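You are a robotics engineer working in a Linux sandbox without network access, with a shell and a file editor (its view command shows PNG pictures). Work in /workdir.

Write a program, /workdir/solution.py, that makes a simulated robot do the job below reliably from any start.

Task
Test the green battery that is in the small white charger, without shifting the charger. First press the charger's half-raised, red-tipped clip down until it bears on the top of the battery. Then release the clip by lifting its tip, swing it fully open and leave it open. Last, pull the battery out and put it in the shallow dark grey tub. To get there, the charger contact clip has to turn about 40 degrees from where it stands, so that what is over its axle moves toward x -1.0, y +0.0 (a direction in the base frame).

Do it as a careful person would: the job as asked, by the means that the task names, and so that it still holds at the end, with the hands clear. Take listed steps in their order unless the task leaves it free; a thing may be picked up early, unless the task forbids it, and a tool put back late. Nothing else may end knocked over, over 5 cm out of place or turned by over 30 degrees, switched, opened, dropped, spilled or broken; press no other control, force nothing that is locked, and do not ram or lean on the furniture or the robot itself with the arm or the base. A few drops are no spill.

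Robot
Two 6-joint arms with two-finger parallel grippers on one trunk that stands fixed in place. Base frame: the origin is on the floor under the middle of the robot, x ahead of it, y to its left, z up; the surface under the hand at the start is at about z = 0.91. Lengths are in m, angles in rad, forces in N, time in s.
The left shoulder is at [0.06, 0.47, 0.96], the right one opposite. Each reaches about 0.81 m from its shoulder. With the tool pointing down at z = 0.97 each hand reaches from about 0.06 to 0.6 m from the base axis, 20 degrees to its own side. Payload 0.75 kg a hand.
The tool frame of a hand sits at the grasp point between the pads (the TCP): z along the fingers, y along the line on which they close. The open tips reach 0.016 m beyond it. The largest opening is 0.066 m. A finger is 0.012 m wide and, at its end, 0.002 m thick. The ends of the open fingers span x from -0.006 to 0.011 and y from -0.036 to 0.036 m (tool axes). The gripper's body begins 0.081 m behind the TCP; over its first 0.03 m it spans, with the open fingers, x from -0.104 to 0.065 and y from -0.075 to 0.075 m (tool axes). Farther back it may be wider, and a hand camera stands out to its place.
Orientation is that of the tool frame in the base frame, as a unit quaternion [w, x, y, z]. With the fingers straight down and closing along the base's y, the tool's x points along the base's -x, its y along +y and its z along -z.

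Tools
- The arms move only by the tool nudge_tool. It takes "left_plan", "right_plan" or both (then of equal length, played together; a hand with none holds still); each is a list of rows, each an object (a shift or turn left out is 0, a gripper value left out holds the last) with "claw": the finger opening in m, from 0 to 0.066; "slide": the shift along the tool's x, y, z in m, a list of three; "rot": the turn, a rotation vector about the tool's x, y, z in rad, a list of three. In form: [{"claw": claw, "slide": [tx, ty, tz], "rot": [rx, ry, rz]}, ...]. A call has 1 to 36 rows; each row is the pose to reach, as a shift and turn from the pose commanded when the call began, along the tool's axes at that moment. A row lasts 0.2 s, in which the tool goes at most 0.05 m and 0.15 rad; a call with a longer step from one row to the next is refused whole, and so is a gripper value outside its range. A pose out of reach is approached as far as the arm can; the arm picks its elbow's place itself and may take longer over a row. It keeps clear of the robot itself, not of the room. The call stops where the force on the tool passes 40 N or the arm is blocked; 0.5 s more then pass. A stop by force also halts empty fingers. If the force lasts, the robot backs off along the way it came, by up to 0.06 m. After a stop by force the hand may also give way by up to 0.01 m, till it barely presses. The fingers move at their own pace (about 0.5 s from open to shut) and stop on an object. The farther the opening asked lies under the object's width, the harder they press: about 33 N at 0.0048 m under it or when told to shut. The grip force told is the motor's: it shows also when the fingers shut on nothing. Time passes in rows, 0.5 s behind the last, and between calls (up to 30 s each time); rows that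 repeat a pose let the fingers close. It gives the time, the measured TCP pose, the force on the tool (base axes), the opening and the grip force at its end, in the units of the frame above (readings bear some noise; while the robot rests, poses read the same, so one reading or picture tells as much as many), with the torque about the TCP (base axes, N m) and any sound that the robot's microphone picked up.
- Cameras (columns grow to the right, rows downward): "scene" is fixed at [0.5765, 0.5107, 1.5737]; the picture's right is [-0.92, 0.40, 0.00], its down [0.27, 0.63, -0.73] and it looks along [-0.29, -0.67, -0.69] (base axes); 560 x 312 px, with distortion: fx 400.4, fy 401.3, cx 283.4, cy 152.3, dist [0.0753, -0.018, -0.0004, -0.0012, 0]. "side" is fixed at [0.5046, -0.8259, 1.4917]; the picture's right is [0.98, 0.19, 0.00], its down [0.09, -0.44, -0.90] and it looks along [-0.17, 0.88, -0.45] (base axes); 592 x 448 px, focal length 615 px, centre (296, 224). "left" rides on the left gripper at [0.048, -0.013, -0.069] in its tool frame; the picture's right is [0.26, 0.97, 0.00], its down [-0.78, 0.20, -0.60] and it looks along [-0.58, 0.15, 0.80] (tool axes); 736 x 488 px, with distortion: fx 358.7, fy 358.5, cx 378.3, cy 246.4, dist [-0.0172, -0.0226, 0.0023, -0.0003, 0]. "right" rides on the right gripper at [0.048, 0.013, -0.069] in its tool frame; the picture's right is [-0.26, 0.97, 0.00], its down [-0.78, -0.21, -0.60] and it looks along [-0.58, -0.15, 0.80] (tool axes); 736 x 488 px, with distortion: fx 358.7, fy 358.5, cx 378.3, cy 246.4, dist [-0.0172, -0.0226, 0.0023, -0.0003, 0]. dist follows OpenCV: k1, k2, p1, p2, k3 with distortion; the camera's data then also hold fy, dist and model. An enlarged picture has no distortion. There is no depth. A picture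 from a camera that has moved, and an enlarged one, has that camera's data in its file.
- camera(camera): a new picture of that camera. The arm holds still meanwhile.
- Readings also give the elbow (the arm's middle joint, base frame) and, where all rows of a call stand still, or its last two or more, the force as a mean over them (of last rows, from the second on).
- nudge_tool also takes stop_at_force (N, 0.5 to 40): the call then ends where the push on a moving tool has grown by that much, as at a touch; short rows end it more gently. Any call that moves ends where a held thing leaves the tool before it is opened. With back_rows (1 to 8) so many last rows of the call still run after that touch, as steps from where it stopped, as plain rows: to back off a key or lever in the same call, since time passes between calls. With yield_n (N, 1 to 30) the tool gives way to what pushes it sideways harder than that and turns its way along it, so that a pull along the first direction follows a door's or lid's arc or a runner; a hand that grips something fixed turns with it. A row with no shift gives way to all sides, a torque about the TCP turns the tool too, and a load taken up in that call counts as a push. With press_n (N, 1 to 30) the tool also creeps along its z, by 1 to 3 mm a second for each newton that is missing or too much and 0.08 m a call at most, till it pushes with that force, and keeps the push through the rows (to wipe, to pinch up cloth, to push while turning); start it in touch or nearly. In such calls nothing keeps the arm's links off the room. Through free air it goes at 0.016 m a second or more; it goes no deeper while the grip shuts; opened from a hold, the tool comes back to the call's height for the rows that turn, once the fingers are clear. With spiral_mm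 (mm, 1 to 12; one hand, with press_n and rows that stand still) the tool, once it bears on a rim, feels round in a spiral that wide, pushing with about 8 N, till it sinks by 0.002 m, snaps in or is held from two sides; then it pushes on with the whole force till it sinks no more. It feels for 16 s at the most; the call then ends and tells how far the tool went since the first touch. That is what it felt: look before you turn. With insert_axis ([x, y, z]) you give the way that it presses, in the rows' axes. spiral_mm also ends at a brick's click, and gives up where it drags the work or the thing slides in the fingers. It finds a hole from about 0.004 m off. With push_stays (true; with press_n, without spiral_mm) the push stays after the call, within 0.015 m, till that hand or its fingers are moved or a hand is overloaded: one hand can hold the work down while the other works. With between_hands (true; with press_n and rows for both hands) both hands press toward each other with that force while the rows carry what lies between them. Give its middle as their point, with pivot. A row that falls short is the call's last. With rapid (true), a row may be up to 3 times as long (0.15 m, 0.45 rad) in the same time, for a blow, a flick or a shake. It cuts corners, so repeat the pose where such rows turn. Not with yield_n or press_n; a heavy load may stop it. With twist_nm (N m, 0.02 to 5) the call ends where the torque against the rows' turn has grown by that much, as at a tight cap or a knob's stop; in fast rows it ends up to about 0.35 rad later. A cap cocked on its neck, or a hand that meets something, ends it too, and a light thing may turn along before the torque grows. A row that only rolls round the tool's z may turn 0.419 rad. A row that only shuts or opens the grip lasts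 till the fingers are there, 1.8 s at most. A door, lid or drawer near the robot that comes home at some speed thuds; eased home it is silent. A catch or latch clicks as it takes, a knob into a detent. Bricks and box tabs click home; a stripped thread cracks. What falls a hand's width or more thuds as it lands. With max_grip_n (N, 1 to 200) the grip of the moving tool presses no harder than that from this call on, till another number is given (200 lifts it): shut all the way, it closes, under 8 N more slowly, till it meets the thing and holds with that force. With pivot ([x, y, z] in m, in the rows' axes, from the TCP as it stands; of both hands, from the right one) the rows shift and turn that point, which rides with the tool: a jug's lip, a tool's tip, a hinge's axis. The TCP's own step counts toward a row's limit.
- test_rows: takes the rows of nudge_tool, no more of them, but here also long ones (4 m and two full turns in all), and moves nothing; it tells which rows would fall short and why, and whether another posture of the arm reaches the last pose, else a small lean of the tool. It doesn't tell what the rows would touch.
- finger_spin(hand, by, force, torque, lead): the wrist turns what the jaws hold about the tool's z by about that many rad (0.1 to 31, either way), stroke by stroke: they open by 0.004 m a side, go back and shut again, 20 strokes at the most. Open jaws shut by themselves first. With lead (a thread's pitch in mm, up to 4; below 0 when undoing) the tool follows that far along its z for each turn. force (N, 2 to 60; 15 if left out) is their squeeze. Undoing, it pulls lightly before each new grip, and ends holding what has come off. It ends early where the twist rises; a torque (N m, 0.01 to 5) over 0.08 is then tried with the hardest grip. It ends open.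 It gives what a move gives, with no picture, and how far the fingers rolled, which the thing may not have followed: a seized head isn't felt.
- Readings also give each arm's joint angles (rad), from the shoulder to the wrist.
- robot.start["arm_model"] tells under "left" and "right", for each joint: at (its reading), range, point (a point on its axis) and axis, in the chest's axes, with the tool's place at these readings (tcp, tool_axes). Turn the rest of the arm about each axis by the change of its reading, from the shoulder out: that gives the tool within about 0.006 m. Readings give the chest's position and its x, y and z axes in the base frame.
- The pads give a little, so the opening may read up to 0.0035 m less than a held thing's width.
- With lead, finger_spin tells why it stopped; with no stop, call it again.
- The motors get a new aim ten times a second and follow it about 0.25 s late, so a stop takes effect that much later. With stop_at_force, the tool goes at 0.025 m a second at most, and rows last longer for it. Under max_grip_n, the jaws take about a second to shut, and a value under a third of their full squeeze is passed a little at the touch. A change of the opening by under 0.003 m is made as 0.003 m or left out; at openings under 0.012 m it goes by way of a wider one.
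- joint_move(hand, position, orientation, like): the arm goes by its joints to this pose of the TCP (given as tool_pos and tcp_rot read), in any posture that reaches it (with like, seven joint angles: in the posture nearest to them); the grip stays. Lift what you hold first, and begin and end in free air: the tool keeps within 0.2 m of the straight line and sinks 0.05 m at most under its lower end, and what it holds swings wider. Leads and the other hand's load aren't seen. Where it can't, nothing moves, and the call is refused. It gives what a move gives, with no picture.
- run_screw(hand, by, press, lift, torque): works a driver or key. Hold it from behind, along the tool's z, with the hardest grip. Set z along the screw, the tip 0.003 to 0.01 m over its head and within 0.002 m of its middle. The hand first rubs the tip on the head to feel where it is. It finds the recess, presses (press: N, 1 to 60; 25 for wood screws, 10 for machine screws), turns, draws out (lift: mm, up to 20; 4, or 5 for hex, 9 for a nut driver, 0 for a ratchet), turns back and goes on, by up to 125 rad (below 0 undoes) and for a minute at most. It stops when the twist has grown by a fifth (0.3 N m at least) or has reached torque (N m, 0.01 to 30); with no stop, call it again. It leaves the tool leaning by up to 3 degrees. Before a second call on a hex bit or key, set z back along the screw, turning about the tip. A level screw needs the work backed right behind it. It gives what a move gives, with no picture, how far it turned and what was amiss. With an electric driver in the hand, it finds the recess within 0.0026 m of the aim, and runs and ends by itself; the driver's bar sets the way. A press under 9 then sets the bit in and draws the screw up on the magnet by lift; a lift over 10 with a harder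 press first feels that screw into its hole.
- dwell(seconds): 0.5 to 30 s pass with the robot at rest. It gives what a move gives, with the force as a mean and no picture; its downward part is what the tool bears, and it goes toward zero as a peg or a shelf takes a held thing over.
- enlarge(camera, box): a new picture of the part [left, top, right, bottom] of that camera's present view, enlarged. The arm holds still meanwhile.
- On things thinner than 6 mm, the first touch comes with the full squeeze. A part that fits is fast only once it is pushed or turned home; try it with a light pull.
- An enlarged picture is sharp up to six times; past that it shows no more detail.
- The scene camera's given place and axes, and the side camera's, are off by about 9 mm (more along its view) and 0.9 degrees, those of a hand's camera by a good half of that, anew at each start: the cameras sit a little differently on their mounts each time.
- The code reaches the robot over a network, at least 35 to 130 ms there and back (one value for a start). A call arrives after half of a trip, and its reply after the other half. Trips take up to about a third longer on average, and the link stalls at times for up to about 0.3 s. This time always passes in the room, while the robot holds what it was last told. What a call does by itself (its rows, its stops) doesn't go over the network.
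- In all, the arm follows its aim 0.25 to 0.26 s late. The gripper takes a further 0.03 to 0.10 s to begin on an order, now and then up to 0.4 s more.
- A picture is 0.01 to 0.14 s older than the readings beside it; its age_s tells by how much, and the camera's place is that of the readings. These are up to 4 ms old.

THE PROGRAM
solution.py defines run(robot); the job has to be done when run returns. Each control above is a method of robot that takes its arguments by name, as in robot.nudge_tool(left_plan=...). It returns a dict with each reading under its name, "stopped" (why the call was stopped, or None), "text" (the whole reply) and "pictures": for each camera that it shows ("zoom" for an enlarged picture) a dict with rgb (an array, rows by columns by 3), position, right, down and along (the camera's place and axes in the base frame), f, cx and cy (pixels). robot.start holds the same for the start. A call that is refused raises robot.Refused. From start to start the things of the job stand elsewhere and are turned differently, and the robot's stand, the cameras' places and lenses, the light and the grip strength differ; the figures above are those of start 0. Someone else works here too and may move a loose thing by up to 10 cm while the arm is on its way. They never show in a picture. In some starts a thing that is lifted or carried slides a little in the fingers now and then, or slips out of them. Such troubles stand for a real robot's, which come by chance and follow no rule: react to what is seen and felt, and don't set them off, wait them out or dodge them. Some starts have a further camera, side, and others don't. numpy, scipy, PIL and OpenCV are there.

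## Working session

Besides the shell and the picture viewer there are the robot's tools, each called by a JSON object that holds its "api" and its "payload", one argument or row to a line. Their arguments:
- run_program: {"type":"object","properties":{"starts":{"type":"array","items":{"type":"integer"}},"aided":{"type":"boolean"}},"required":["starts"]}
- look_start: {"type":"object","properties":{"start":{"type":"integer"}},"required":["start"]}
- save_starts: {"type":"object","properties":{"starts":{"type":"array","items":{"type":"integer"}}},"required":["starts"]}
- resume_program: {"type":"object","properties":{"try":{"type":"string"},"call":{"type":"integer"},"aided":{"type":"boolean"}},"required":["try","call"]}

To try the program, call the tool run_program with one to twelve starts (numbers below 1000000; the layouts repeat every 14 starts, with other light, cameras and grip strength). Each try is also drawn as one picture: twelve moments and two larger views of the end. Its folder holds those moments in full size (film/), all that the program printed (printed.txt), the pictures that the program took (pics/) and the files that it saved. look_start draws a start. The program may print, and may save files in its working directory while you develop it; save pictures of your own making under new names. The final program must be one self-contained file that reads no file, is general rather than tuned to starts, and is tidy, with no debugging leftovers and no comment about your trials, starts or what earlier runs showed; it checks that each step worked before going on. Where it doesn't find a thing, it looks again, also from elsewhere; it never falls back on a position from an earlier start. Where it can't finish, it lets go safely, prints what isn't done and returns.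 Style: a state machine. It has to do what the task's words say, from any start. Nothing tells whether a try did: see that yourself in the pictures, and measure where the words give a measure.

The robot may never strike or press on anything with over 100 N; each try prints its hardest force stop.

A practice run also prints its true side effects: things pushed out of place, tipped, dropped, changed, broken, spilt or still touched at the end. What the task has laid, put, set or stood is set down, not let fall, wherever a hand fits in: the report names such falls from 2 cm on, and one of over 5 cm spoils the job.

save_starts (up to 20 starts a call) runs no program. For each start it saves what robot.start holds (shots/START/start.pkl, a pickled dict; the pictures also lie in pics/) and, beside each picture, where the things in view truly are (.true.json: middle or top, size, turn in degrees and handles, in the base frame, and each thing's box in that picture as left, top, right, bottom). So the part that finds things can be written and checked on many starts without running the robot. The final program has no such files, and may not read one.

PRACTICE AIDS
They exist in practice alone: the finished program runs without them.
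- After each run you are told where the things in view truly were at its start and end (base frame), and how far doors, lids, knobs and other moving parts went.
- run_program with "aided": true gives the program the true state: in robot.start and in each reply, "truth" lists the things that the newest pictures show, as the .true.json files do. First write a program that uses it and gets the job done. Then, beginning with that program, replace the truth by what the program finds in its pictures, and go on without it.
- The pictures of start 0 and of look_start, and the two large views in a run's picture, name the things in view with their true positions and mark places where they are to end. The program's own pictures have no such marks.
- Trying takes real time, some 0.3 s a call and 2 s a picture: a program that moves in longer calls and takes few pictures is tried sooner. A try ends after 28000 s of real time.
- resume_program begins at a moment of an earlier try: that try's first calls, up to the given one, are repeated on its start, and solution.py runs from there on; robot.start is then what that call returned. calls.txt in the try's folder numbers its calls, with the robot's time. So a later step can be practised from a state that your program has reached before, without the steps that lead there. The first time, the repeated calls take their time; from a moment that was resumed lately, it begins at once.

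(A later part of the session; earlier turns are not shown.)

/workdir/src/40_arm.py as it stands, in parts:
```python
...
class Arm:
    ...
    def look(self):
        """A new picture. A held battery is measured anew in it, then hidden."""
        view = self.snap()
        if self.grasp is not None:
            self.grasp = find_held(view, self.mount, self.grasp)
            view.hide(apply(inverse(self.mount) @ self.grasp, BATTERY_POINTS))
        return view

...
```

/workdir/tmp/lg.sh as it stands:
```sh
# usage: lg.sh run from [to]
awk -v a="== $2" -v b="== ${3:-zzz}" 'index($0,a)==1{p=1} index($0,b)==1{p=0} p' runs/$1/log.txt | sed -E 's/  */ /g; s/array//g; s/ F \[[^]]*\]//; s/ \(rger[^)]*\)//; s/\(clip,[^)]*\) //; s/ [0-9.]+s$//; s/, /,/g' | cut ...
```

{"api": "run_program", "payload": {
  "starts": [1000,1001,1002,1003,1004,1005,1006,1007,1008,1009,1010,1011],
  "aided": false
}}

```text
start 1000: the program ran to its end; ended at 158 s after 104 calls; force stops 0; side effects: none; picture: runs/029_start1000/film.png
truly, at the start (base frame, m): charger contact clip middle [0.583, 0.16, 1.008], turned to 45.0 degrees (shut -4.0, open 100.0); rechargeable battery middle [0.588, 0.16, 0.955], turned 90.0 degrees; battery tub top [0.611, -0.047, 0.914], turned 115.0 degrees; teal hand towel middle [0.529, -0.369, 0.913], its own corners [[0.684, -0.517, 0.913], [0.686, -0.235, 0.914], [0.383, -0.227, 0.913], [0.38, -0.509, 0.915]], 100% lying open; battery charger middle [0.575, 0.16, 0.949], turned -90.0 degrees; white hand towel middle [0.529, -0.699, 0.913], its own corners [[0.684, -0.847, 0.913], [0.686, -0.565, 0.913], [0.383, -0.557, 0.913], [0.38, -0.839, 0.915]], 100% lying open; empty can middle [0.47, 0.55, 0.967], turned 56.0 degrees
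truly, at the end (base frame, m): charger contact clip middle [0.615, 0.159, 1.018], turned to 100.0 degrees (shut -4.0, open 100.0); rechargeable battery middle [0.621, -0.041, 0.921], turned -148.0 degrees; battery tub top [0.61, -0.048, 0.914], turned 115.0 degrees; empty can middle [0.47, 0.55, 0.967], turned 56.0 degrees; teal hand towel middle [0.529, -0.369, 0.913], its own corners [[0.684, -0.517, 0.913], [0.686, -0.235, 0.914], [0.383, -0.227, 0.913], [0.38, -0.509, 0.915]], 100% lying open; empty can middle [0.47, 0.64, 0.967], turned -101.0 degrees; battery charger middle [0.575, 0.159, 0.949], turned -90.0 degrees
truly, parts that move: charger contact clip turns from -4 (shut) to 100 (open) degrees: 45 at the start, -0 to 100 on the way, 100 at the end; dehumidifier power button slides from 0 (shut) to 3 (open) mm: -0 at the start, -0 to -0 on the way, -0 at the end; battery charger socket switch turns from -9 (shut) to 9 (open) degrees: 9 at the start, 9 to 9 on the way, 9 at the end; hand vacuum power button slides from 0 (shut) to 2 (open) mm: -0 at the start, -0 to -0 on the way, -0 at the end
survey approach press open pull carry relay rel z=None pick carry rel z=None check withdraw

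start 1001: the program ran to its end; ended at 82 s after 50 calls; force stops 0; side effects: none; picture: runs/029_start1001/film.png
truly, at the start (base frame, m): charger contact clip middle [0.533, -0.09, 1.008], turned to 45.0 degrees (shut -4.0, open 100.0); rechargeable battery middle [0.538, -0.09, 0.955], turned 90.0 degrees; battery tub top [0.365, -0.224, 0.914], turned 118.0 degrees; empty can middle [0.42, 0.48, 0.967], turned -143.0 degrees; empty can middle [0.42, 0.39, 0.967], turned -101.0 degrees; battery tub middle [0.365, -0.224, 0.92], turned 118.0 degrees; empty can middle [0.42, 0.3, 0.967], turned 56.0 degrees; can crusher lever middle [0.653, 0.7, 1.195], turned to 80.0 degrees (shut 0.0, open 80.0); battery charger middle [0.525, -0.09, 0.949], turned -90.0 degrees; odds and ends chest top drawer middle [0.559, 0.43, 0.765], slid to 0.0 (shut 0.0, open 0.458); dehumidifier middle [0.735, 0.21, 1.1], turned -90.0 degrees; dehumidifier tank middle [0.689, 0.21, 0.98], turned 0.0 degrees; teal hand towel middle [0.479, -0.619, 0.913], its own corners [[0.634, -0.767, 0.913], [0.636, -0.485, 0.914], [0.333, -0.477, 0.913], [0.33, -0.759, 0.915]], 100% lying open
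truly, at the end (base frame, m): charger contact clip middle [0.565, -0.09, 1.018], turned to 100.0 degrees (shut -4.0, open 100.0); rechargeable battery middle [0.366, -0.225, 0.921], turned 29.0 degrees; battery tub top [0.36, -0.225, 0.914], turned 118.0 degrees; empty can middle [0.42, 0.48, 0.967], turned -143.0 degrees; empty can middle [0.42, 0.39, 0.967], turned -101.0 degrees; empty can middle [0.42, 0.3, 0.967], turned 56.0 degrees; battery tub middle [0.36, -0.225, 0.92], turned 118.0 degrees; can crusher lever middle [0.653, 0.7, 1.195], turned to 80.0 degrees (shut 0.0, open 80.0); odds and ends chest top drawer middle [0.559, 0.43, 0.765], slid to 0.0 (shut 0.0, open 0.458); teal hand towel middle [0.479, -0.619, 0.913], its own corners [[0.634, -0.767, 0.913], [0.636, -0.485, 0.914], [0.333, -0.477, 0.913], [0.33, -0.759, 0.915]], 100% lying open; battery charger middle [0.525, -0.09, 0.949], turned -90.0 degrees; dehumidifier middle [0.735, 0.21, 1.1], turned -90.0 degrees; dehumidifier tank middle [0.689, 0.21, 0.98], turned 0.0 degrees
truly, parts that move: charger contact clip turns from -4 (shut) to 100 (open) degrees: 45 at the start, 0.3 to 100 on the way, 100 at the end; can crusher lever turns from 0 (shut) to 80 (open) degrees: 80 at the start, 80 to 80 on the way, 80 at the end; odds and ends chest top drawer slides from 0 (shut) to 458 (open) mm: 0 at the start, 0 to 0 on the way, 0 at the end; dehumidifier power button slides from 0 (shut) to 3 (open) mm: -0 at the start, -0 to -0 on the way, -0 at the end; battery charger socket switch turns from -9 (shut) to 9 (open) degrees: 9 at the start, 9 to 9 on the way, 9 at the end
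no side camera
survey approach press open pull carry rel z=None check withdraw

start 1002: the program ran to its end; ended at 91 s after 52 calls; force stops 0; side effects: none; picture: runs/029_start1002/film.png
truly, at the start (base frame, m): charger contact clip middle [0.533, 0.11, 1.008], turned to 45.0 degrees (shut -4.0, open 100.0); rechargeable battery middle [0.538, 0.11, 0.955], turned 90.0 degrees; battery tub top [0.462, -0.019, 0.914], turned -20.0 degrees; battery tub middle [0.462, -0.019, 0.92], turned -20.0 degrees; battery charger middle [0.525, 0.11, 0.949], turned -90.0 degrees; empty can middle [0.42, 0.5, 0.967], turned 56.0 degrees
truly, at the end (base frame, m): charger contact clip middle [0.565, 0.11, 1.018], turned to 100.0 degrees (shut -4.0, open 100.0); rechargeable battery middle [0.462, -0.017, 0.921], turned -109.0 degrees; battery tub top [0.462, -0.022, 0.914], turned -19.0 degrees; empty can middle [0.42, 0.5, 0.967], turned 56.0 degrees; teal hand towel middle [0.479, -0.419, 0.913], its own corners [[0.634, -0.567, 0.913], [0.636, -0.285, 0.914], [0.333, -0.277, 0.913], [0.33, -0.559, 0.915]], 100% lying open; empty can middle [0.42, 0.59, 0.967], turned -101.0 degrees; empty can middle [0.42, 0.68, 0.967], turned -143.0 degrees; battery charger middle [0.525, 0.11, 0.949], turned -90.0 degrees
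truly, parts that move: charger contact clip turns from -4 (shut) to 100 (open) degrees: 45 at the start, 0.2 to 100 on the way, 100 at the end; battery charger socket switch turns from -9 (shut) to 9 (open) degrees: 9 at the start, 9 to 9 on the way, 9 at the end
no side camera
survey approach press open pull carry rel z=None check withdraw

start 1003: the program ran to its end; ended at 141 s after 85 calls; force stops 0; side effects: none; picture: runs/029_start1003/film.png
truly, at the start (base frame, m): charger contact clip middle [0.533, 0.11, 1.008], turned to 45.0 degrees (shut -4.0, open 100.0); rechargeable battery middle [0.538, 0.11, 0.955], turned 90.0 degrees; battery tub top [0.512, -0.154, 0.914], turned -105.0 degrees; teal hand towel middle [0.479, -0.419, 0.913], its own corners [[0.634, -0.567, 0.913], [0.636, -0.285, 0.914], [0.333, -0.277, 0.913], [0.33, -0.559, 0.915]], 100% lying open; battery charger middle [0.525, 0.11, 0.949], turned -90.0 degrees; empty can middle [0.42, 0.5, 0.967], turned 56.0 degrees; white hand towel middle [0.479, -0.749, 0.913], its own corners [[0.634, -0.897, 0.913], [0.636, -0.615, 0.913], [0.333, -0.607, 0.913], [0.33, -0.889, 0.915]], 100% lying open
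truly, at the end (base frame, m): charger contact clip middle [0.565, 0.11, 1.018], turned to 100.0 degrees (shut -4.0, open 100.0); rechargeable battery middle [0.513, -0.152, 0.921], turned 166.0 degrees; battery tub top [0.515, -0.154, 0.914], turned -105.0 degrees; empty can middle [0.42, 0.5, 0.967], turned 56.0 degrees; teal hand towel middle [0.479, -0.419, 0.913], its own corners [[0.634, -0.567, 0.913], [0.636, -0.285, 0.914], [0.333, -0.277, 0.913], [0.33, -0.559, 0.915]], 100% lying open; empty can middle [0.42, 0.59, 0.967], turned -101.0 degrees; battery tub middle [0.515, -0.154, 0.92], turned -105.0 degrees; empty can middle [0.42, 0.68, 0.967], turned -143.0 degrees; battery charger middle [0.525, 0.11, 0.949], turned -90.0 degrees
truly, parts that move: charger contact clip turns from -4 (shut) to 100 (open) degrees: 45 at the start, -0.1 to 100 on the way, 100 at the end; dehumidifier power button slides from 0 (shut) to 3 (open) mm: -0 at the start, -0 to -0 on the way, -0 at the end; battery charger socket switch turns from -9 (shut) to 9 (open) degrees: 9 at the start, 9 to 9 on the way, 9 at the end; hand vacuum power button slides from 0 (shut) to 2 (open) mm: -0 at the start, -0 to -0 on the way, -0 at the end
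no side camera
survey approach press open pull carry relay rel z=None pick carry rel z=None check withdraw

start 1004: the program ran to its end; ended at 93 s after 54 calls; force stops 0; side effects: none; picture: runs/029_start1004/film.png
truly, at the start (base frame, m): charger contact clip middle [0.533, 0.16, 1.008], turned to 45.0 degrees (shut -4.0, open 100.0); rechargeable battery middle [0.538, 0.16, 0.955], turned 90.0 degrees; battery tub top [0.356, 0.077, 0.914], turned 129.0 degrees; battery tub middle [0.356, 0.077, 0.92], turned 129.0 degrees; teal hand towel middle [0.479, -0.369, 0.913], its own corners [[0.634, -0.517, 0.913], [0.636, -0.235, 0.914], [0.333, -0.227, 0.913], [0.33, -0.509, 0.915]], 100% lying open; empty can middle [0.42, 0.55, 0.967], turned 56.0 degrees; battery charger middle [0.525, 0.16, 0.949], turned -90.0 degrees; white hand towel middle [0.479, -0.699, 0.913], its own corners [[0.634, -0.847, 0.913], [0.636, -0.565, 0.913], [0.333, -0.557, 0.913], [0.33, -0.839, 0.915]], 100% lying open; empty can middle [0.42, 0.64, 0.967], turned -101.0 degrees
truly, at the end (base frame, m): charger contact clip middle [0.564, 0.16, 1.018], turned to 99.5 degrees (shut -4.0, open 100.0); rechargeable battery middle [0.351, 0.073, 0.921], turned -154.0 degrees; battery tub top [0.352, 0.075, 0.914], turned 129.0 degrees; empty can middle [0.42, 0.55, 0.967], turned 56.0 degrees; teal hand towel middle [0.479, -0.369, 0.913], its own corners [[0.634, -0.517, 0.913], [0.636, -0.235, 0.914], [0.333, -0.227, 0.913], [0.33, -0.509, 0.915]], 100% lying open; empty can middle [0.42, 0.64, 0.967], turned -101.0 degrees; white hand towel middle [0.479, -0.699, 0.913], its own corners [[0.634, -0.847, 0.913], [0.636, -0.565, 0.913], [0.333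, -0.557, 0.913], [0.33, -0.839, 0.915]], 100% lying open; battery tub middle [0.352, 0.075, 0.92], turned 129.0 degrees; battery charger middle [0.525, 0.16, 0.949], turned -90.0 degrees
truly, parts that move: charger contact clip turns from -4 (shut) to 100 (open) degrees: 45 at the start, 0.2 to 99.5 on the way, 99.5 at the end; battery charger socket switch turns from -9 (shut) to 9 (open) degrees: 9 at the start, 9 to 9 on the way, 9 at the end
no side camera
survey approach press open pull carry rel z=None check withdraw

start 1005: the program ran to its end; ended at 108 s after 55 calls; force stops 0; side effects: none; picture: runs/029_start1005/film.png
truly, at the start (base frame, m): charger contact clip middle [0.533, 0.11, 1.008], turned to 45.0 degrees (shut -4.0, open 100.0); rechargeable battery middle [0.537, 0.11, 0.955], turned 90.0 degrees; battery tub top [0.543, -0.03, 0.914], turned -25.0 degrees; battery charger middle [0.525, 0.11, 0.949], turned -90.0 degrees; battery tub middle [0.543, -0.03, 0.92], turned -25.0 degrees; empty can middle [0.42, 0.5, 0.967], turned 56.0 degrees; empty can middle [0.42, 0.59, 0.967], turned -101.0 degrees
truly, at the end (base frame, m): charger contact clip middle [0.564, 0.11, 1.018], turned to 98.6 degrees (shut -4.0, open 100.0); rechargeable battery middle [0.542, -0.03, 0.921], turned -114.0 degrees; battery tub top [0.542, -0.031, 0.914], turned -26.0 degrees; empty can middle [0.42, 0.5, 0.967], turned 56.0 degrees; teal hand towel middle [0.479, -0.419, 0.913], its own corners [[0.634, -0.567, 0.913], [0.636, -0.285, 0.914], [0.333, -0.277, 0.913], [0.33, -0.559, 0.915]], 100% lying open; empty can middle [0.42, 0.59, 0.967], turned -101.0 degrees; empty can middle [0.42, 0.68, 0.967], turned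 -143.0 degrees; battery charger middle [0.525, 0.11, 0.949], turned -90.0 degrees
truly, parts that move: charger contact clip turns from -4 (shut) to 100 (open) degrees: 45 at the start, 0.3 to 98.6 on the way, 98.6 at the end; battery charger socket switch turns from -9 (shut) to 9 (open) degrees: 9 at the start, 9 to 9 on the way, 9 at the end
survey approach press open pull carry rel z=None check withdraw

start 1006: the program ran to its end; ended at 89 s after 52 calls; force stops 0; side effects: none; picture: runs/029_start1006/film.png
truly, at the start (base frame, m): charger contact clip middle [0.533, 0.06, 1.008], turned to 45.0 degrees (shut -4.0, open 100.0); rechargeable battery middle [0.537, 0.06, 0.955], turned 90.0 degrees; battery tub top [0.407, -0.036, 0.914], turned 94.0 degrees; battery tub middle [0.407, -0.036, 0.92], turned 94.0 degrees; battery charger middle [0.525, 0.06, 0.949], turned -90.0 degrees; empty can middle [0.42, 0.45, 0.967], turned 56.0 degrees
truly, at the end (base frame, m): charger contact clip middle [0.564, 0.061, 1.018], turned to 99.2 degrees (shut -4.0, open 100.0); rechargeable battery middle [0.405, -0.036, 0.921], turned -176.0 degrees; battery tub top [0.409, -0.038, 0.914], turned 94.0 degrees; empty can middle [0.42, 0.45, 0.967], turned 56.0 degrees; empty can middle [0.42, 0.54, 0.967], turned -101.0 degrees; teal hand towel middle [0.479, -0.469, 0.913], its own corners [[0.634, -0.617, 0.913], [0.636, -0.335, 0.914], [0.333, -0.327, 0.913], [0.33, -0.609, 0.915]], 100% lying open; empty can middle [0.42, 0.63, 0.967], turned -143.0 degrees; battery tub middle [0.409, -0.038, 0.92], turned 94.0 degrees
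truly, parts that move: charger contact clip turns from -4 (shut) to 100 (open) degrees: 45 at the start, -0.2 to 99.2 on the way, 99.2 at the end; battery charger socket switch turns from -9 (shut) to 9 (open) degrees: 9 at the start, 9 to 9 on the way, 9 at the end
no side camera
survey approach press open pull carry rel z=None check withdraw

start 1007: the program ran to its end; ended at 96 s after 54 calls; force stops 0; side effects: none; picture: runs/029_start1007/film.png
truly, at the start (base frame, m): charger contact clip middle [0.583, 0.16, 1.008], turned to 45.0 degrees (shut -4.0, open 100.0); rechargeable battery middle [0.588, 0.16, 0.955], turned 90.0 degrees; battery tub top [0.506, 0.048, 0.914], turned -20.0 degrees; battery tub middle [0.506, 0.048, 0.92], turned -20.0 degrees; battery charger middle [0.575, 0.16, 0.949], turned -90.0 degrees; empty can middle [0.47, 0.55, 0.967], turned 56.0 degrees; teal hand towel middle [0.529, -0.369, 0.913], its own corners [[0.684, -0.517, 0.913], [0.686, -0.235, 0.914], [0.383, -0.227, 0.913], [0.38, -0.509, 0.915]], 100% lying open
truly, at the end (base frame, m): charger contact clip middle [0.614, 0.16, 1.018], turned to 100.0 degrees (shut -4.0, open 100.0); rechargeable battery middle [0.504, 0.043, 0.921], turned -110.0 degrees; battery tub top [0.507, 0.047, 0.914], turned -20.0 degrees; empty can middle [0.47, 0.55, 0.967], turned 56.0 degrees; teal hand towel middle [0.529, -0.369, 0.913], its own corners [[0.684, -0.517, 0.913], [0.686, -0.235, 0.914], [0.383, -0.227, 0.913], [0.38, -0.509, 0.915]], 100% lying open; empty can middle [0.47, 0.64, 0.967], turned -101.0 degrees; battery charger middle [0.575, 0.16, 0.949], turned -90.0 degrees
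truly, parts that move: charger contact clip turns from -4 (shut) to 100 (open) degrees: 45 at the start, -0.2 to 100 on the way, 100 at the end; battery charger socket switch turns from -9 (shut) to 9 (open) degrees: 9 at the start, 9 to 9 on the way, 9 at the end
no side camera
survey approach press open pull carry rel z=None check withdraw

start 1008: the program ran to its end; ended at 167 s after 93 calls; force stops 0; side effects: none; picture: runs/029_start1008/film.png
truly, at the start (base frame, m): charger contact clip middle [0.533, 0.16, 1.008], turned to 45.0 degrees (shut -4.0, open 100.0); rechargeable battery middle [0.538, 0.16, 0.955], turned 90.0 degrees; battery tub top [0.506, -0.104, 0.914], turned -14.0 degrees; battery tub middle [0.506, -0.104, 0.92], turned -14.0 degrees; battery charger middle [0.525, 0.16, 0.949], turned -90.0 degrees; empty can middle [0.42, 0.55, 0.967], turned 56.0 degrees; teal hand towel middle [0.479, -0.369, 0.913], its own corners [[0.634, -0.517, 0.913], [0.636, -0.235, 0.914], [0.333, -0.227, 0.913], [0.33, -0.509, 0.915]], 100% lying open
truly, at the end (base frame, m): charger contact clip middle [0.565, 0.16, 1.018], turned to 100.0 degrees (shut -4.0, open 100.0); rechargeable battery middle [0.506, -0.102, 0.921], turned 78.0 degrees; battery tub top [0.506, -0.104, 0.914], turned -14.0 degrees; empty can middle [0.42, 0.55, 0.967], turned 56.0 degrees; teal hand towel middle [0.479, -0.369, 0.913], its own corners [[0.634, -0.517, 0.913], [0.636, -0.235, 0.914], [0.333, -0.227, 0.913], [0.33, -0.509, 0.915]], 100% lying open; empty can middle [0.42, 0.64, 0.967], turned -101.0 degrees; battery charger middle [0.525, 0.16, 0.949], turned -90.0 degrees; battery tub middle [0.506, -0.104, 0.92], turned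 -14.0 degrees
truly, parts that move: charger contact clip turns from -4 (shut) to 100 (open) degrees: 45 at the start, 0.2 to 100 on the way, 100 at the end; dehumidifier power button slides from 0 (shut) to 3 (open) mm: -0 at the start, -0 to -0 on the way, -0 at the end; battery charger socket switch turns from -9 (shut) to 9 (open) degrees: 9 at the start, 9 to 9 on the way, 9 at the end; hand vacuum power button slides from 0 (shut) to 2 (open) mm: -0 at the start, -0 to -0 on the way, -0 at the end
no side camera
survey approach press open pull carry relay rel z=None pick carry rel z=None check withdraw

start 1009: the program ran to its end; ended at 85 s after 50 calls; force stops 0; side effects: none; picture: runs/029_start1009/film.png
truly, at the start (base frame, m): charger contact clip middle [0.583, 0.16, 1.008], turned to 45.0 degrees (shut -4.0, open 100.0); rechargeable battery middle [0.588, 0.16, 0.955], turned 90.0 degrees; battery tub top [0.4, 0.014, 0.914], turned 71.0 degrees; battery tub middle [0.4, 0.014, 0.92], turned 71.0 degrees; teal hand towel middle [0.529, -0.369, 0.913], its own corners [[0.684, -0.517, 0.913], [0.686, -0.235, 0.914], [0.383, -0.227, 0.913], [0.38, -0.509, 0.915]], 100% lying open; battery charger middle [0.575, 0.16, 0.949], turned -90.0 degrees; white hand towel middle [0.529, -0.699, 0.913], its own corners [[0.684, -0.847, 0.913], [0.686, -0.565, 0.913], [0.383, -0.557, 0.913], [0.38, -0.839, 0.915]], 100% lying open; empty can middle [0.47, 0.55, 0.967], turned 56.0 degrees
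truly, at the end (base frame, m): charger contact clip middle [0.615, 0.16, 1.018], turned to 100.0 degrees (shut -4.0, open 100.0); rechargeable battery middle [0.398, 0.012, 0.921], turned 159.0 degrees; battery tub top [0.4, 0.012, 0.914], turned 71.0 degrees; empty can middle [0.47, 0.55, 0.967], turned 56.0 degrees; teal hand towel middle [0.529, -0.369, 0.913], its own corners [[0.684, -0.517, 0.913], [0.686, -0.235, 0.914], [0.383, -0.227, 0.913], [0.38, -0.509, 0.915]], 100% lying open; empty can middle [0.47, 0.64, 0.967], turned -101.0 degrees; white hand towel middle [0.529, -0.699, 0.913], its own corners [[0.684, -0.847, 0.913], [0.686, -0.565, 0.913], [0.383, -0.557, 0.913], [0.38, -0.839, 0.915]], 100% lying open; battery charger middle [0.575, 0.16, 0.949], turned -90.0 degrees; battery tub middle [0.4, 0.012, 0.92], turned 71.0 degrees
truly, parts that move: charger contact clip turns from -4 (shut) to 100 (open) degrees: 45 at the start, 0.3 to 100 on the way, 100 at the end; battery charger socket switch turns from -9 (shut) to 9 (open) degrees: 9 at the start, 9 to 9 on the way, 9 at the end
survey approach press open pull carry rel z=None check withdraw

start 1010: the program ran to its end; ended at 157 s after 90 calls; force stops 0; side effects: none; picture: runs/029_start1010/film.png
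truly, at the start (base frame, m): charger contact clip middle [0.533, 0.11, 1.008], turned to 45.0 degrees (shut -4.0, open 100.0); rechargeable battery middle [0.538, 0.11, 0.955], turned 90.0 degrees; battery tub top [0.408, -0.194, 0.914], turned 18.0 degrees; battery tub middle [0.408, -0.194, 0.92], turned 18.0 degrees; battery charger middle [0.525, 0.11, 0.949], turned -90.0 degrees; empty can middle [0.42, 0.5, 0.967], turned 56.0 degrees
truly, at the end (base frame, m): charger contact clip middle [0.564, 0.11, 1.018], turned to 100.0 degrees (shut -4.0, open 100.0); rechargeable battery middle [0.41, -0.193, 0.921], turned 109.0 degrees; battery tub top [0.407, -0.194, 0.914], turned 18.0 degrees; empty can middle [0.42, 0.5, 0.967], turned 56.0 degrees; battery tub middle [0.407, -0.194, 0.92], turned 18.0 degrees; teal hand towel middle [0.479, -0.419, 0.913], its own corners [[0.634, -0.567, 0.913], [0.636, -0.285, 0.914], [0.333, -0.277, 0.913], [0.33, -0.559, 0.915]], 100% lying open; empty can middle [0.42, 0.59, 0.967], turned -101.0 degrees; empty can middle [0.42, 0.68, 0.967], turned -143.0 degrees; battery charger middle [0.525, 0.11, 0.949], turned -90.0 degrees
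truly, parts that move: charger contact clip turns from -4 (shut) to 100 (open) degrees: 45 at the start, 0.1 to 100 on the way, 100 at the end; battery charger socket switch turns from -9 (shut) to 9 (open) degrees: 9 at the start, 9 to 9 on the way, 9 at the end
no side camera
survey approach press open pull carry relay rel z=None pick carry rel z=None check withdraw

start 1011: the program ran to its end; ended at 151 s after 91 calls; force stops 0; side effects: none; picture: runs/029_start1011/film.png
truly, at the start (base frame, m): charger contact clip middle [0.533, 0.11, 1.008], turned to 45.0 degrees (shut -4.0, open 100.0); rechargeable battery middle [0.538, 0.11, 0.955], turned 90.0 degrees; battery tub top [0.43, -0.189, 0.914], turned -108.0 degrees; empty can middle [0.42, 0.68, 0.967], turned -143.0 degrees; empty can middle [0.42, 0.59, 0.967], turned -101.0 degrees; battery tub middle [0.43, -0.189, 0.92], turned -108.0 degrees; empty can middle [0.42, 0.5, 0.967], turned 56.0 degrees; battery charger middle [0.525, 0.11, 0.949], turned -90.0 degrees; teal hand towel middle [0.479, -0.419, 0.913], its own corners [[0.634, -0.567, 0.913], [0.636, -0.285, 0.914], [0.333, -0.277, 0.913], [0.33, -0.559, 0.915]], 100% lying open
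truly, at the end (base frame, m): charger contact clip middle [0.565, 0.11, 1.018], turned to 100.0 degrees (shut -4.0, open 100.0); rechargeable battery middle [0.427, -0.188, 0.921], turned 174.0 degrees; battery tub top [0.425, -0.189, 0.914], turned -108.0 degrees; empty can middle [0.42, 0.5, 0.967], turned 56.0 degrees; teal hand towel middle [0.479, -0.419, 0.913], its own corners [[0.634, -0.567, 0.913], [0.636, -0.285, 0.914], [0.333, -0.277, 0.913], [0.33, -0.559, 0.915]], 100% lying open; battery tub middle [0.425, -0.189, 0.92], turned -108.0 degrees; empty can middle [0.42, 0.59, 0.967], turned -101.0 degrees; empty can middle [0.42, 0.68, 0.967], turned -143.0 degrees; battery charger middle [0.525, 0.11, 0.949], turned -90.0 degrees
truly, parts that move: charger contact clip turns from -4 (shut) to 100 (open) degrees: 45 at the start, 0.2 to 100 on the way, 100 at the end; dehumidifier power button slides from 0 (shut) to 3 (open) mm: -0 at the start, -0 to -0 on the way, -0 at the end; battery charger socket switch turns from -9 (shut) to 9 (open) degrees: 9 at the start, 9 to 9 on the way, 9 at the end
no side camera
survey approach press open pull carry relay rel z=None pick carry rel z=None check withdraw
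```

View /workdir/runs/029_start1000/film.png

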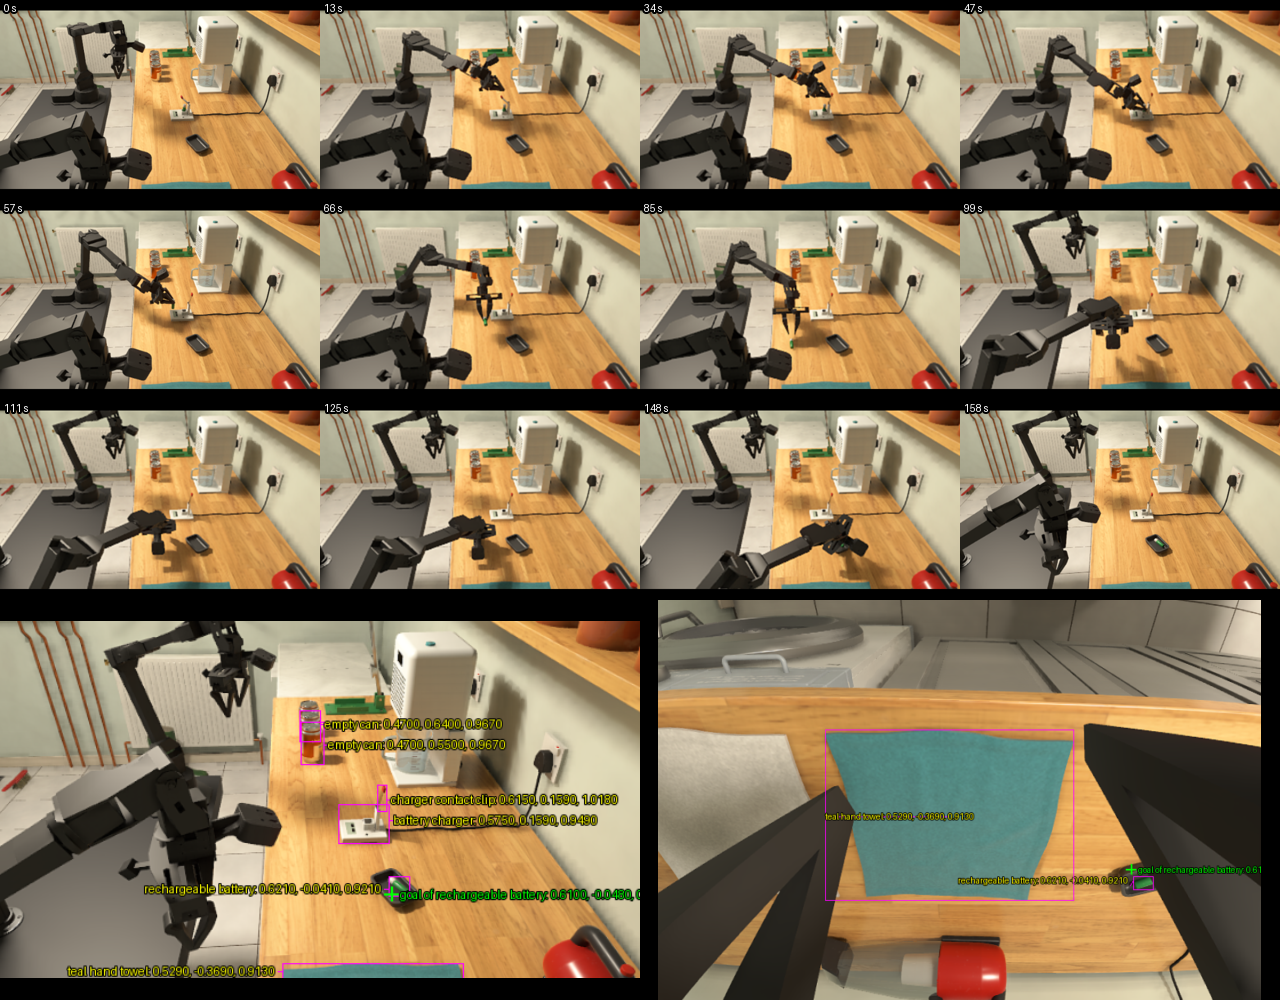

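```bash
cd /workdir; sh tmp/lg.sh 029_start1000 pull | cut -c1-140 | head -120; for r in runs/029*; do echo $r $(grep find_held $r/log.txt | sed -E 's/ +/ /g; s/array//; s/find_held//; s/[0-9.]+s$//' | tr -d '\n' | cut -c1-400); done | cut -c1-330
```

```text
== pull left 42.3
 l t 44.2 4 to [0.554 0.152 0.983] err [-0.1 0.9 -0.7] w 0.0301 
 l t 46.6 7 to [0.585 0.151 0.979] err [-0.2 -0.5 -2.4] w 0.0301 
 l t 47.9 1 to [0.585 0.151 0.979] err [ 0.5 0.1 -2. ] w 0.0301 
 l t 49.1 1 to [0.585 0.151 0.979] err [-0.5 -0.3 -0.3] w 0.0301 
 grip 0.0 0.0126 31.2
 l t 52.4 5 to [0.585 0.151 0.994] err [-0.5 1.2 -1. ] w 0.0126 
 pic 30 left 
 shows_green True
 l t 54.3 4 to [0.585 0.151 1.009] err [-0.6 0.4 -0.9] w 0.0126 
 l t 56.5 6 to [0.529 0.152 1.008] err [0.5 1.1 1.3] w 0.0126 
== carry left 56.5
 pic 33 scene 
 pic 34 side 
 find_tub ((1.0,0.92),([ 0.619,-0.037,0.906]))
 find_tub ((1.0,0.98),([ 0.611,-0.043,0.907]))
 plan None
== relay left 56.5
 pic 35 scene 
 pic 36 side 
 plan (([ 0.425,-0.012,0.925]),'z',([-0. ,-0.57,-0.82]),'x',([-0. ,-0.82,0.57]),'lift',2.8,'cost',2.4,'open',0.021,'str',0.88)
 l t 66.2 24 to [0.48 0.019 1.005] err [ 0.6 1.6 -0.6] w 0.0125 
 pic 38 left 
 find_held (([12.8,0. ,14.6]),34.8,'')
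 plan (([ 0.425,-0.011,0.925]),'z',([-0. ,-0.57,-0.82]),'x',([-0. ,-0.82,0.57]),'lift',2.8,'cost',-1.7,'open',0.021,'str',0.88)
 l t 68.6 6 to [ 0.425 -0.011 0.961] err [-0. 0.2 -1.1] w 0.0125 
 pic 40 left 
 find_held (([12.8,0. ,14.6]),34.8,'')
 plan (([ 0.425,-0.011,0.925]),'z',([-0. ,-0.57,-0.82]),'x',([-0. ,-0.82,0.57]),'lift',2.8,'cost',-1.8,'open',0.021,'str',0.88)
 l t 70.1 1 to [ 0.425 -0.011 0.961] err [ 0.3 -1.4 1.2] w 0.0125 
 l t 72.5 7 to [ 0.425 -0.011 0.943] err [-1.1 0.3 -0.5] w 0.0123 
 lower 0.012 [11.5,10.2,7.6,4.7,2.2,-0.9,-3.6,-6.4,-9.3,-10.9] xy [-0.2 1.1]
 pic 52 left 
 grip 0.021 0.0202 0.1
 l t 85.3 7 to [ 0.425 -0.011 0.961] err [-2. 0.3 0.5] w 0.021 
 grip 0.066 0.0659 0.1
== pick left 86.7
 l t 93.2 21 to [0.28 0.35 1.166] err [-1.2 0.4 1.2] w 0.0659 
 plan (([ 0.425,-0.048,0.926]),'z',([ 0. ,0.42,-0.91]),'x',([0. ,0.91,0.42]),'lift',2.4,'cost',26.9,'open',0.032,'str',0.86)
 r t 98.8 19 to [ 0.425 -0.065 1.006] err [ 0.6 -0.2 -0.7] w 0.0659 
 pic 59 right 
 find_battery [((1.0,0.88),([ 0.42 ,-0.025,0.915]),0.01)]
 plan (([ 0.42 ,-0.042,0.926]),'z',([-0. ,0.42,-0.91]),'x',([-0.01,0.91,0.42]),'lift',2.4,'cost',23.4,'open',0.032,'str',0.86)
 r t 100.7 4 to [ 0.42 -0.042 0.954] err [ 0.9 0.5 -1.6] w 0.0659 
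 pic 61 right 
 find_battery []
 plan (([ 0.42 ,-0.042,0.926]),'z',([-0. ,0.42,-0.91]),'x',([-0.01,0.91,0.42]),'lift',2.4,'cost',23.3,'open',0.032,'str',0.86)
 r t 102.7 3 to [ 0.42 -0.06 1.004] err [ 0.6 -1.5 1.3] w 0.0659 
 pic 63 right 
 find_battery []
 plan (([ 0.42 ,-0.042,0.926]),'z',([-0. ,0.42,-0.91]),'x',([-0.01,0.91,0.42]),'lift',2.4,'cost',23.4,'open',0.032,'str',0.86)
 r t 104.5 3 to [ 0.45 -0.059 1.004] err [-0.5 -0.3 1.1] w 0.0659 
 pic 65 right 
 find_battery [((0.74,0.71),([0.445,0.021,0.928]),-1.0)]
 plan (([0.445,0.013,0.949]),'z',([-0. ,0.77,-0.64]),'x',([-0. ,0.64,0.77]),'lift',0.0,'cost',33.1,'open',0.032,'str',0.86)
 r t 106.8 6 to [0.445 0.013 0.974] err [-1.3 -0.9 -4. ] w 0.0659 
 r t 108.0 1 to [0.445 0.013 0.974] err [2.3 2.5 4.7] w 0.0659 
 r t 109.1 1 to [0.445 0.013 0.974] err [-2.1 -0.9 -4.5] w 0.0659 
 pic 69 right 
 find_battery [((1.0,0.89),([0.448,0.035,0.923]),0.01)]
 plan (([0.448,0.016,0.924]),'z',([ 0.01,0.64,-0.77]),'x',([0.01,0.77,0.64]),'lift',2.3,'cost',27.5,'open',0.032,'str',0.89)
 r t 110.8 3 to [0.448 0.016 0.953] err [-1.5 -1. -1.1] w 0.0659 
 pic 71 right 
 find_battery [((1.0,0.87),([0.446,0.034,0.918]),0.0)]
 plan (([0.446,0.015,0.924]),'z',([ 0.01,0.64,-0.77]),'x',([0.01,0.77,0.64]),'lift',2.3,'cost',26.3,'open',0.032,'str',0.89)
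 r t 112.1 1 to [0.446 0.015 0.953] err [ 0.4 -1.7 -1.1] w 0.0659 
 r t 113.3 1 to [0.446 0.015 0.953] err [-3.1 0.9 -1.3] w 0.0659 
 r t 114.5 1 to [0.446 0.015 0.953] err [-1. 0.9 0.4] w 0.0659 
 grip 0.032 0.032 0.0
 r t 118.2 7 to [0.446 0.015 0.935] err [ 2.1 -0.5 -0.3] w 0.032 
 lower 0.012 [11.7,7.4,6.3,6.1,6.0,5.9,5.9] xy [ 2.6 -1.2]
 grip 0.0 0.012 30.7
 r t 127.3 4 to [0.446 0.015 0.953] err [0.8 0.2 3. ] w 0.012 
== carry right 127.3
 plan (([ 0.614,-0.058,0.94 ]),'z',([ 0.3 ,0.66,-0.69]),'x',([-0.77,0.59,0.24]),'lift',9.8,'cost',17.3,'open',0.021,'str',0.96)
 r t 130.5 11 to [ 0.553 -0.121 0.956] err [ 1.8 -0.4 0.3] w 0.012 
 pic 86 right 
 find_held (([ 8.8,0. ,16.2]),-140.0,'')
 track_tub (0.58,1.0)
 located [ 0.6138 -0.0506 0.91 ] yaw 113.3 rise -5.7 lean [-2.1 -0.6 0. ]
 plan (([ 0.615,-0.067,0.94 ]),'z',([ 0.31,0.66,-0.69]),'x',([-0.76,0.61,0.24]),'lift',10.3,'cost',15.0,'open',0.021,'str',0.95)
 r t 132.9 6 to [ 0.615 -0.067 0.976] err [-0.2 -1.7 -1.3] w 0.012 
 pic 88 right 
 find_held (([ 8.8,0. ,16.2]),-140.0,'')
 track_tub (0.38,1.0)
 located [ 0.6116 -0.0509 0.91 ] yaw 114.2 rise -4.4 lean [-2.1 -0.7 -0. ]
 plan (([ 0.613,-0.067,0.94 ]),'z',([ 0.3 ,0.66,-0.69]),'x',([-0.77,0.6 ,0.24]),'lift',10.3,'cost',14.8,'open',0.021,'str',0.95)
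 r t 134.4 1 to [ 0.613 -0.067 0.975] err [-0.5 -0.2 -0.4] w 0.012 
 r t 136.8 7 to [ 0.613 -0.067 0.954] err [ 0.2 -0.1 -3.5] w 0.012 
 lower 0.009 [5.5,2.8,-2.0,-3.4,-4.7,-4.7,-4.4,-4.4] xy [2.5 1.5]
 pic 98 right 
 grip 0.021 0.0206 0.0
 r t 148.3 6 to [ 0.613 -0.067 0.975] err [1.5 0.3 8.8] w 0.021 
 grip 0.066 0.0659 0.0
== check right 149.9
 r t 152.5 8 to [ 0.559 -0.079 1.008] err [1.8 0.5 2.1] w 0.0659 
 pic 103 right 
 track_tub (0.95,1.0)
 located [ 0.6094 -0.0527 0.91 ] yaw 113.9 rise -1.7 lean [-2.2 -1.2 -0. ]
 find_battery [((1.0,0.93),([ 0.613,-0.046,0.932]),-0.08)]
== withdraw right 152.5
 r t 157.7 20 to [ 0.28 -0.35 1.17] err [ 0. -1.4 4.8] w 0.0659 
runs/029_start1000 (([12.8, 0. , 14.6]), 34.8, '') (([12.8, 0. , 14.6]), 34.8, '') (([ 8.8, 0. , 16.2]), -140.0, '') (([ 8.8, 0. , 16.2]), -140.0, '')
runs/029_start1001 (([12.6, 0. , 12.7]), 31.2, '') (([13.4, 0. , 13.3]), 31.2, '')
runs/029_start1002 (([12.3, 0. , 14.4]), 35.2, '') (([13.3, 0. , 16.3]), 39.2, '')
runs/029_start1003 (([10.4, 0. , 13.2]), 35.1, '') (([10.4, 0. , 13.2]), 35.1, '') (([ 1.6, 0. , 10.1]), -155.0, '') (([ 1.6, 0. , 10.1]), -155.0, '')
runs/029_start1004 (([13. , 0. , 12.7]), 30.9, '') (([13. , 0. , 12.7]), 30.9, '')
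runs/029_start1005 (([10.8, 0. , 14.3]), 39.1, '') (([11.6, 0. , 14.9]), 39.1, '')
runs/029_start1006 (([ 9.8, 0. , 12.2]), 35.0, '') (([10.6, 0. , 12.8]), 35.0, '')
runs/029_start1007 (([11.8, 0. , 14.5]), 35.0, '') (([11.8, 0. , 14.5]), 35.0, '')
runs/029_start1008 (([14. , 0. , 15.8]), 35.3, '') (([14. , 0. , 15.8]), 35.3, '') (([ 4.3, 0. , 11.4]), -155.0, '') (([ 4.3, 0. , 11.4]), -155.0, '')
runs/029_start1009 (([13. , 0. , 13.1]), 30.8, '') (([13.8, 0. , 13.6]), 30.8, '')
runs/029_start1010 (([11.9, 0. , 13.8]), 31.2, '') (([12.3, 0. , 15.1]), 35.2, '') (([ 1.6, 0. , 10.1]), -155.0, '') (([ 1.6, 0. , 10.1]), -155.0, '')
runs/029_start1011 (([13.1, 0. , 12.3]), 30.9, '') (([13.1, 0. , 12.3]), 30.9, '') (([6.4, 0. , 9.5]), 8.0, '') (([7.5, 0. , 9.3]), 4.0, '')
```

```bash
cd /workdir; cat src/*.py > solution.py; python3 -c "import solution"; wc -l solution.py; grep -n -i -E "open\(|truth|pickle|debug|TODO|start [0-9]|run [0-9]" solution.py; grep -n "#" solution.py | cut -c1-150; grep -n "print(" solution.py; md5sum solution.py
```

```text
1494 solution.py
1319:    def open(self):
32:# ---------------------------------------------------------------- geometry
150:# ---------------------------------------------------------------- pictures and edge fitting
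238:# An edge model has a row for each point: its place, the edge's direction, and the side on which
239:# the picture's measure is higher.
341:# ---------------------------------------------------------------- the hand
396:# ---------------------------------------------------------------- the charger
397:# Its frame lies on its top face, under the battery, with x toward the clip's post.
489:# ---------------------------------------------------------------- the battery
490:# Its frame lies in its middle, with x along it toward the green foot.
493:GREEN_RADIUS = 0.0066  # the glossy limb mirrors what is around it
601:# A grasp is the battery's pose in the tool. The pads bear on its sides or on its two ends.
632:# ---------------------------------------------------------------- the tub
633:# Its frame lies on the counter, under its middle, with x along it.
717:# ---------------------------------------------------------------- one arm
911:            # Friction alone makes the hand lag a little, so an early touch needs more proof.
929:# ---------------------------------------------------------------- planning
933:# Ways to pick: whether by the battery's ends, the opening, the room kept around the fingers, a cost.
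1088:# ---------------------------------------------------------------- the job
1125:    # Moving about
1170:    # Looking
1254:    # The states
1293:        # Where the charger seems to move sideways as the hand nears it, the hand's heading is misread.
1486:            print('The battery has slipped out of the fingers.')
1489:            print(f'Stopped: {trouble}. Not done: {", ".join(job.undone.values())}.')
1494:        print(f'The hands could not be taken away: {trouble!r}.')
e9d81735b24a1611296299444a22c4d3  solution.py
```

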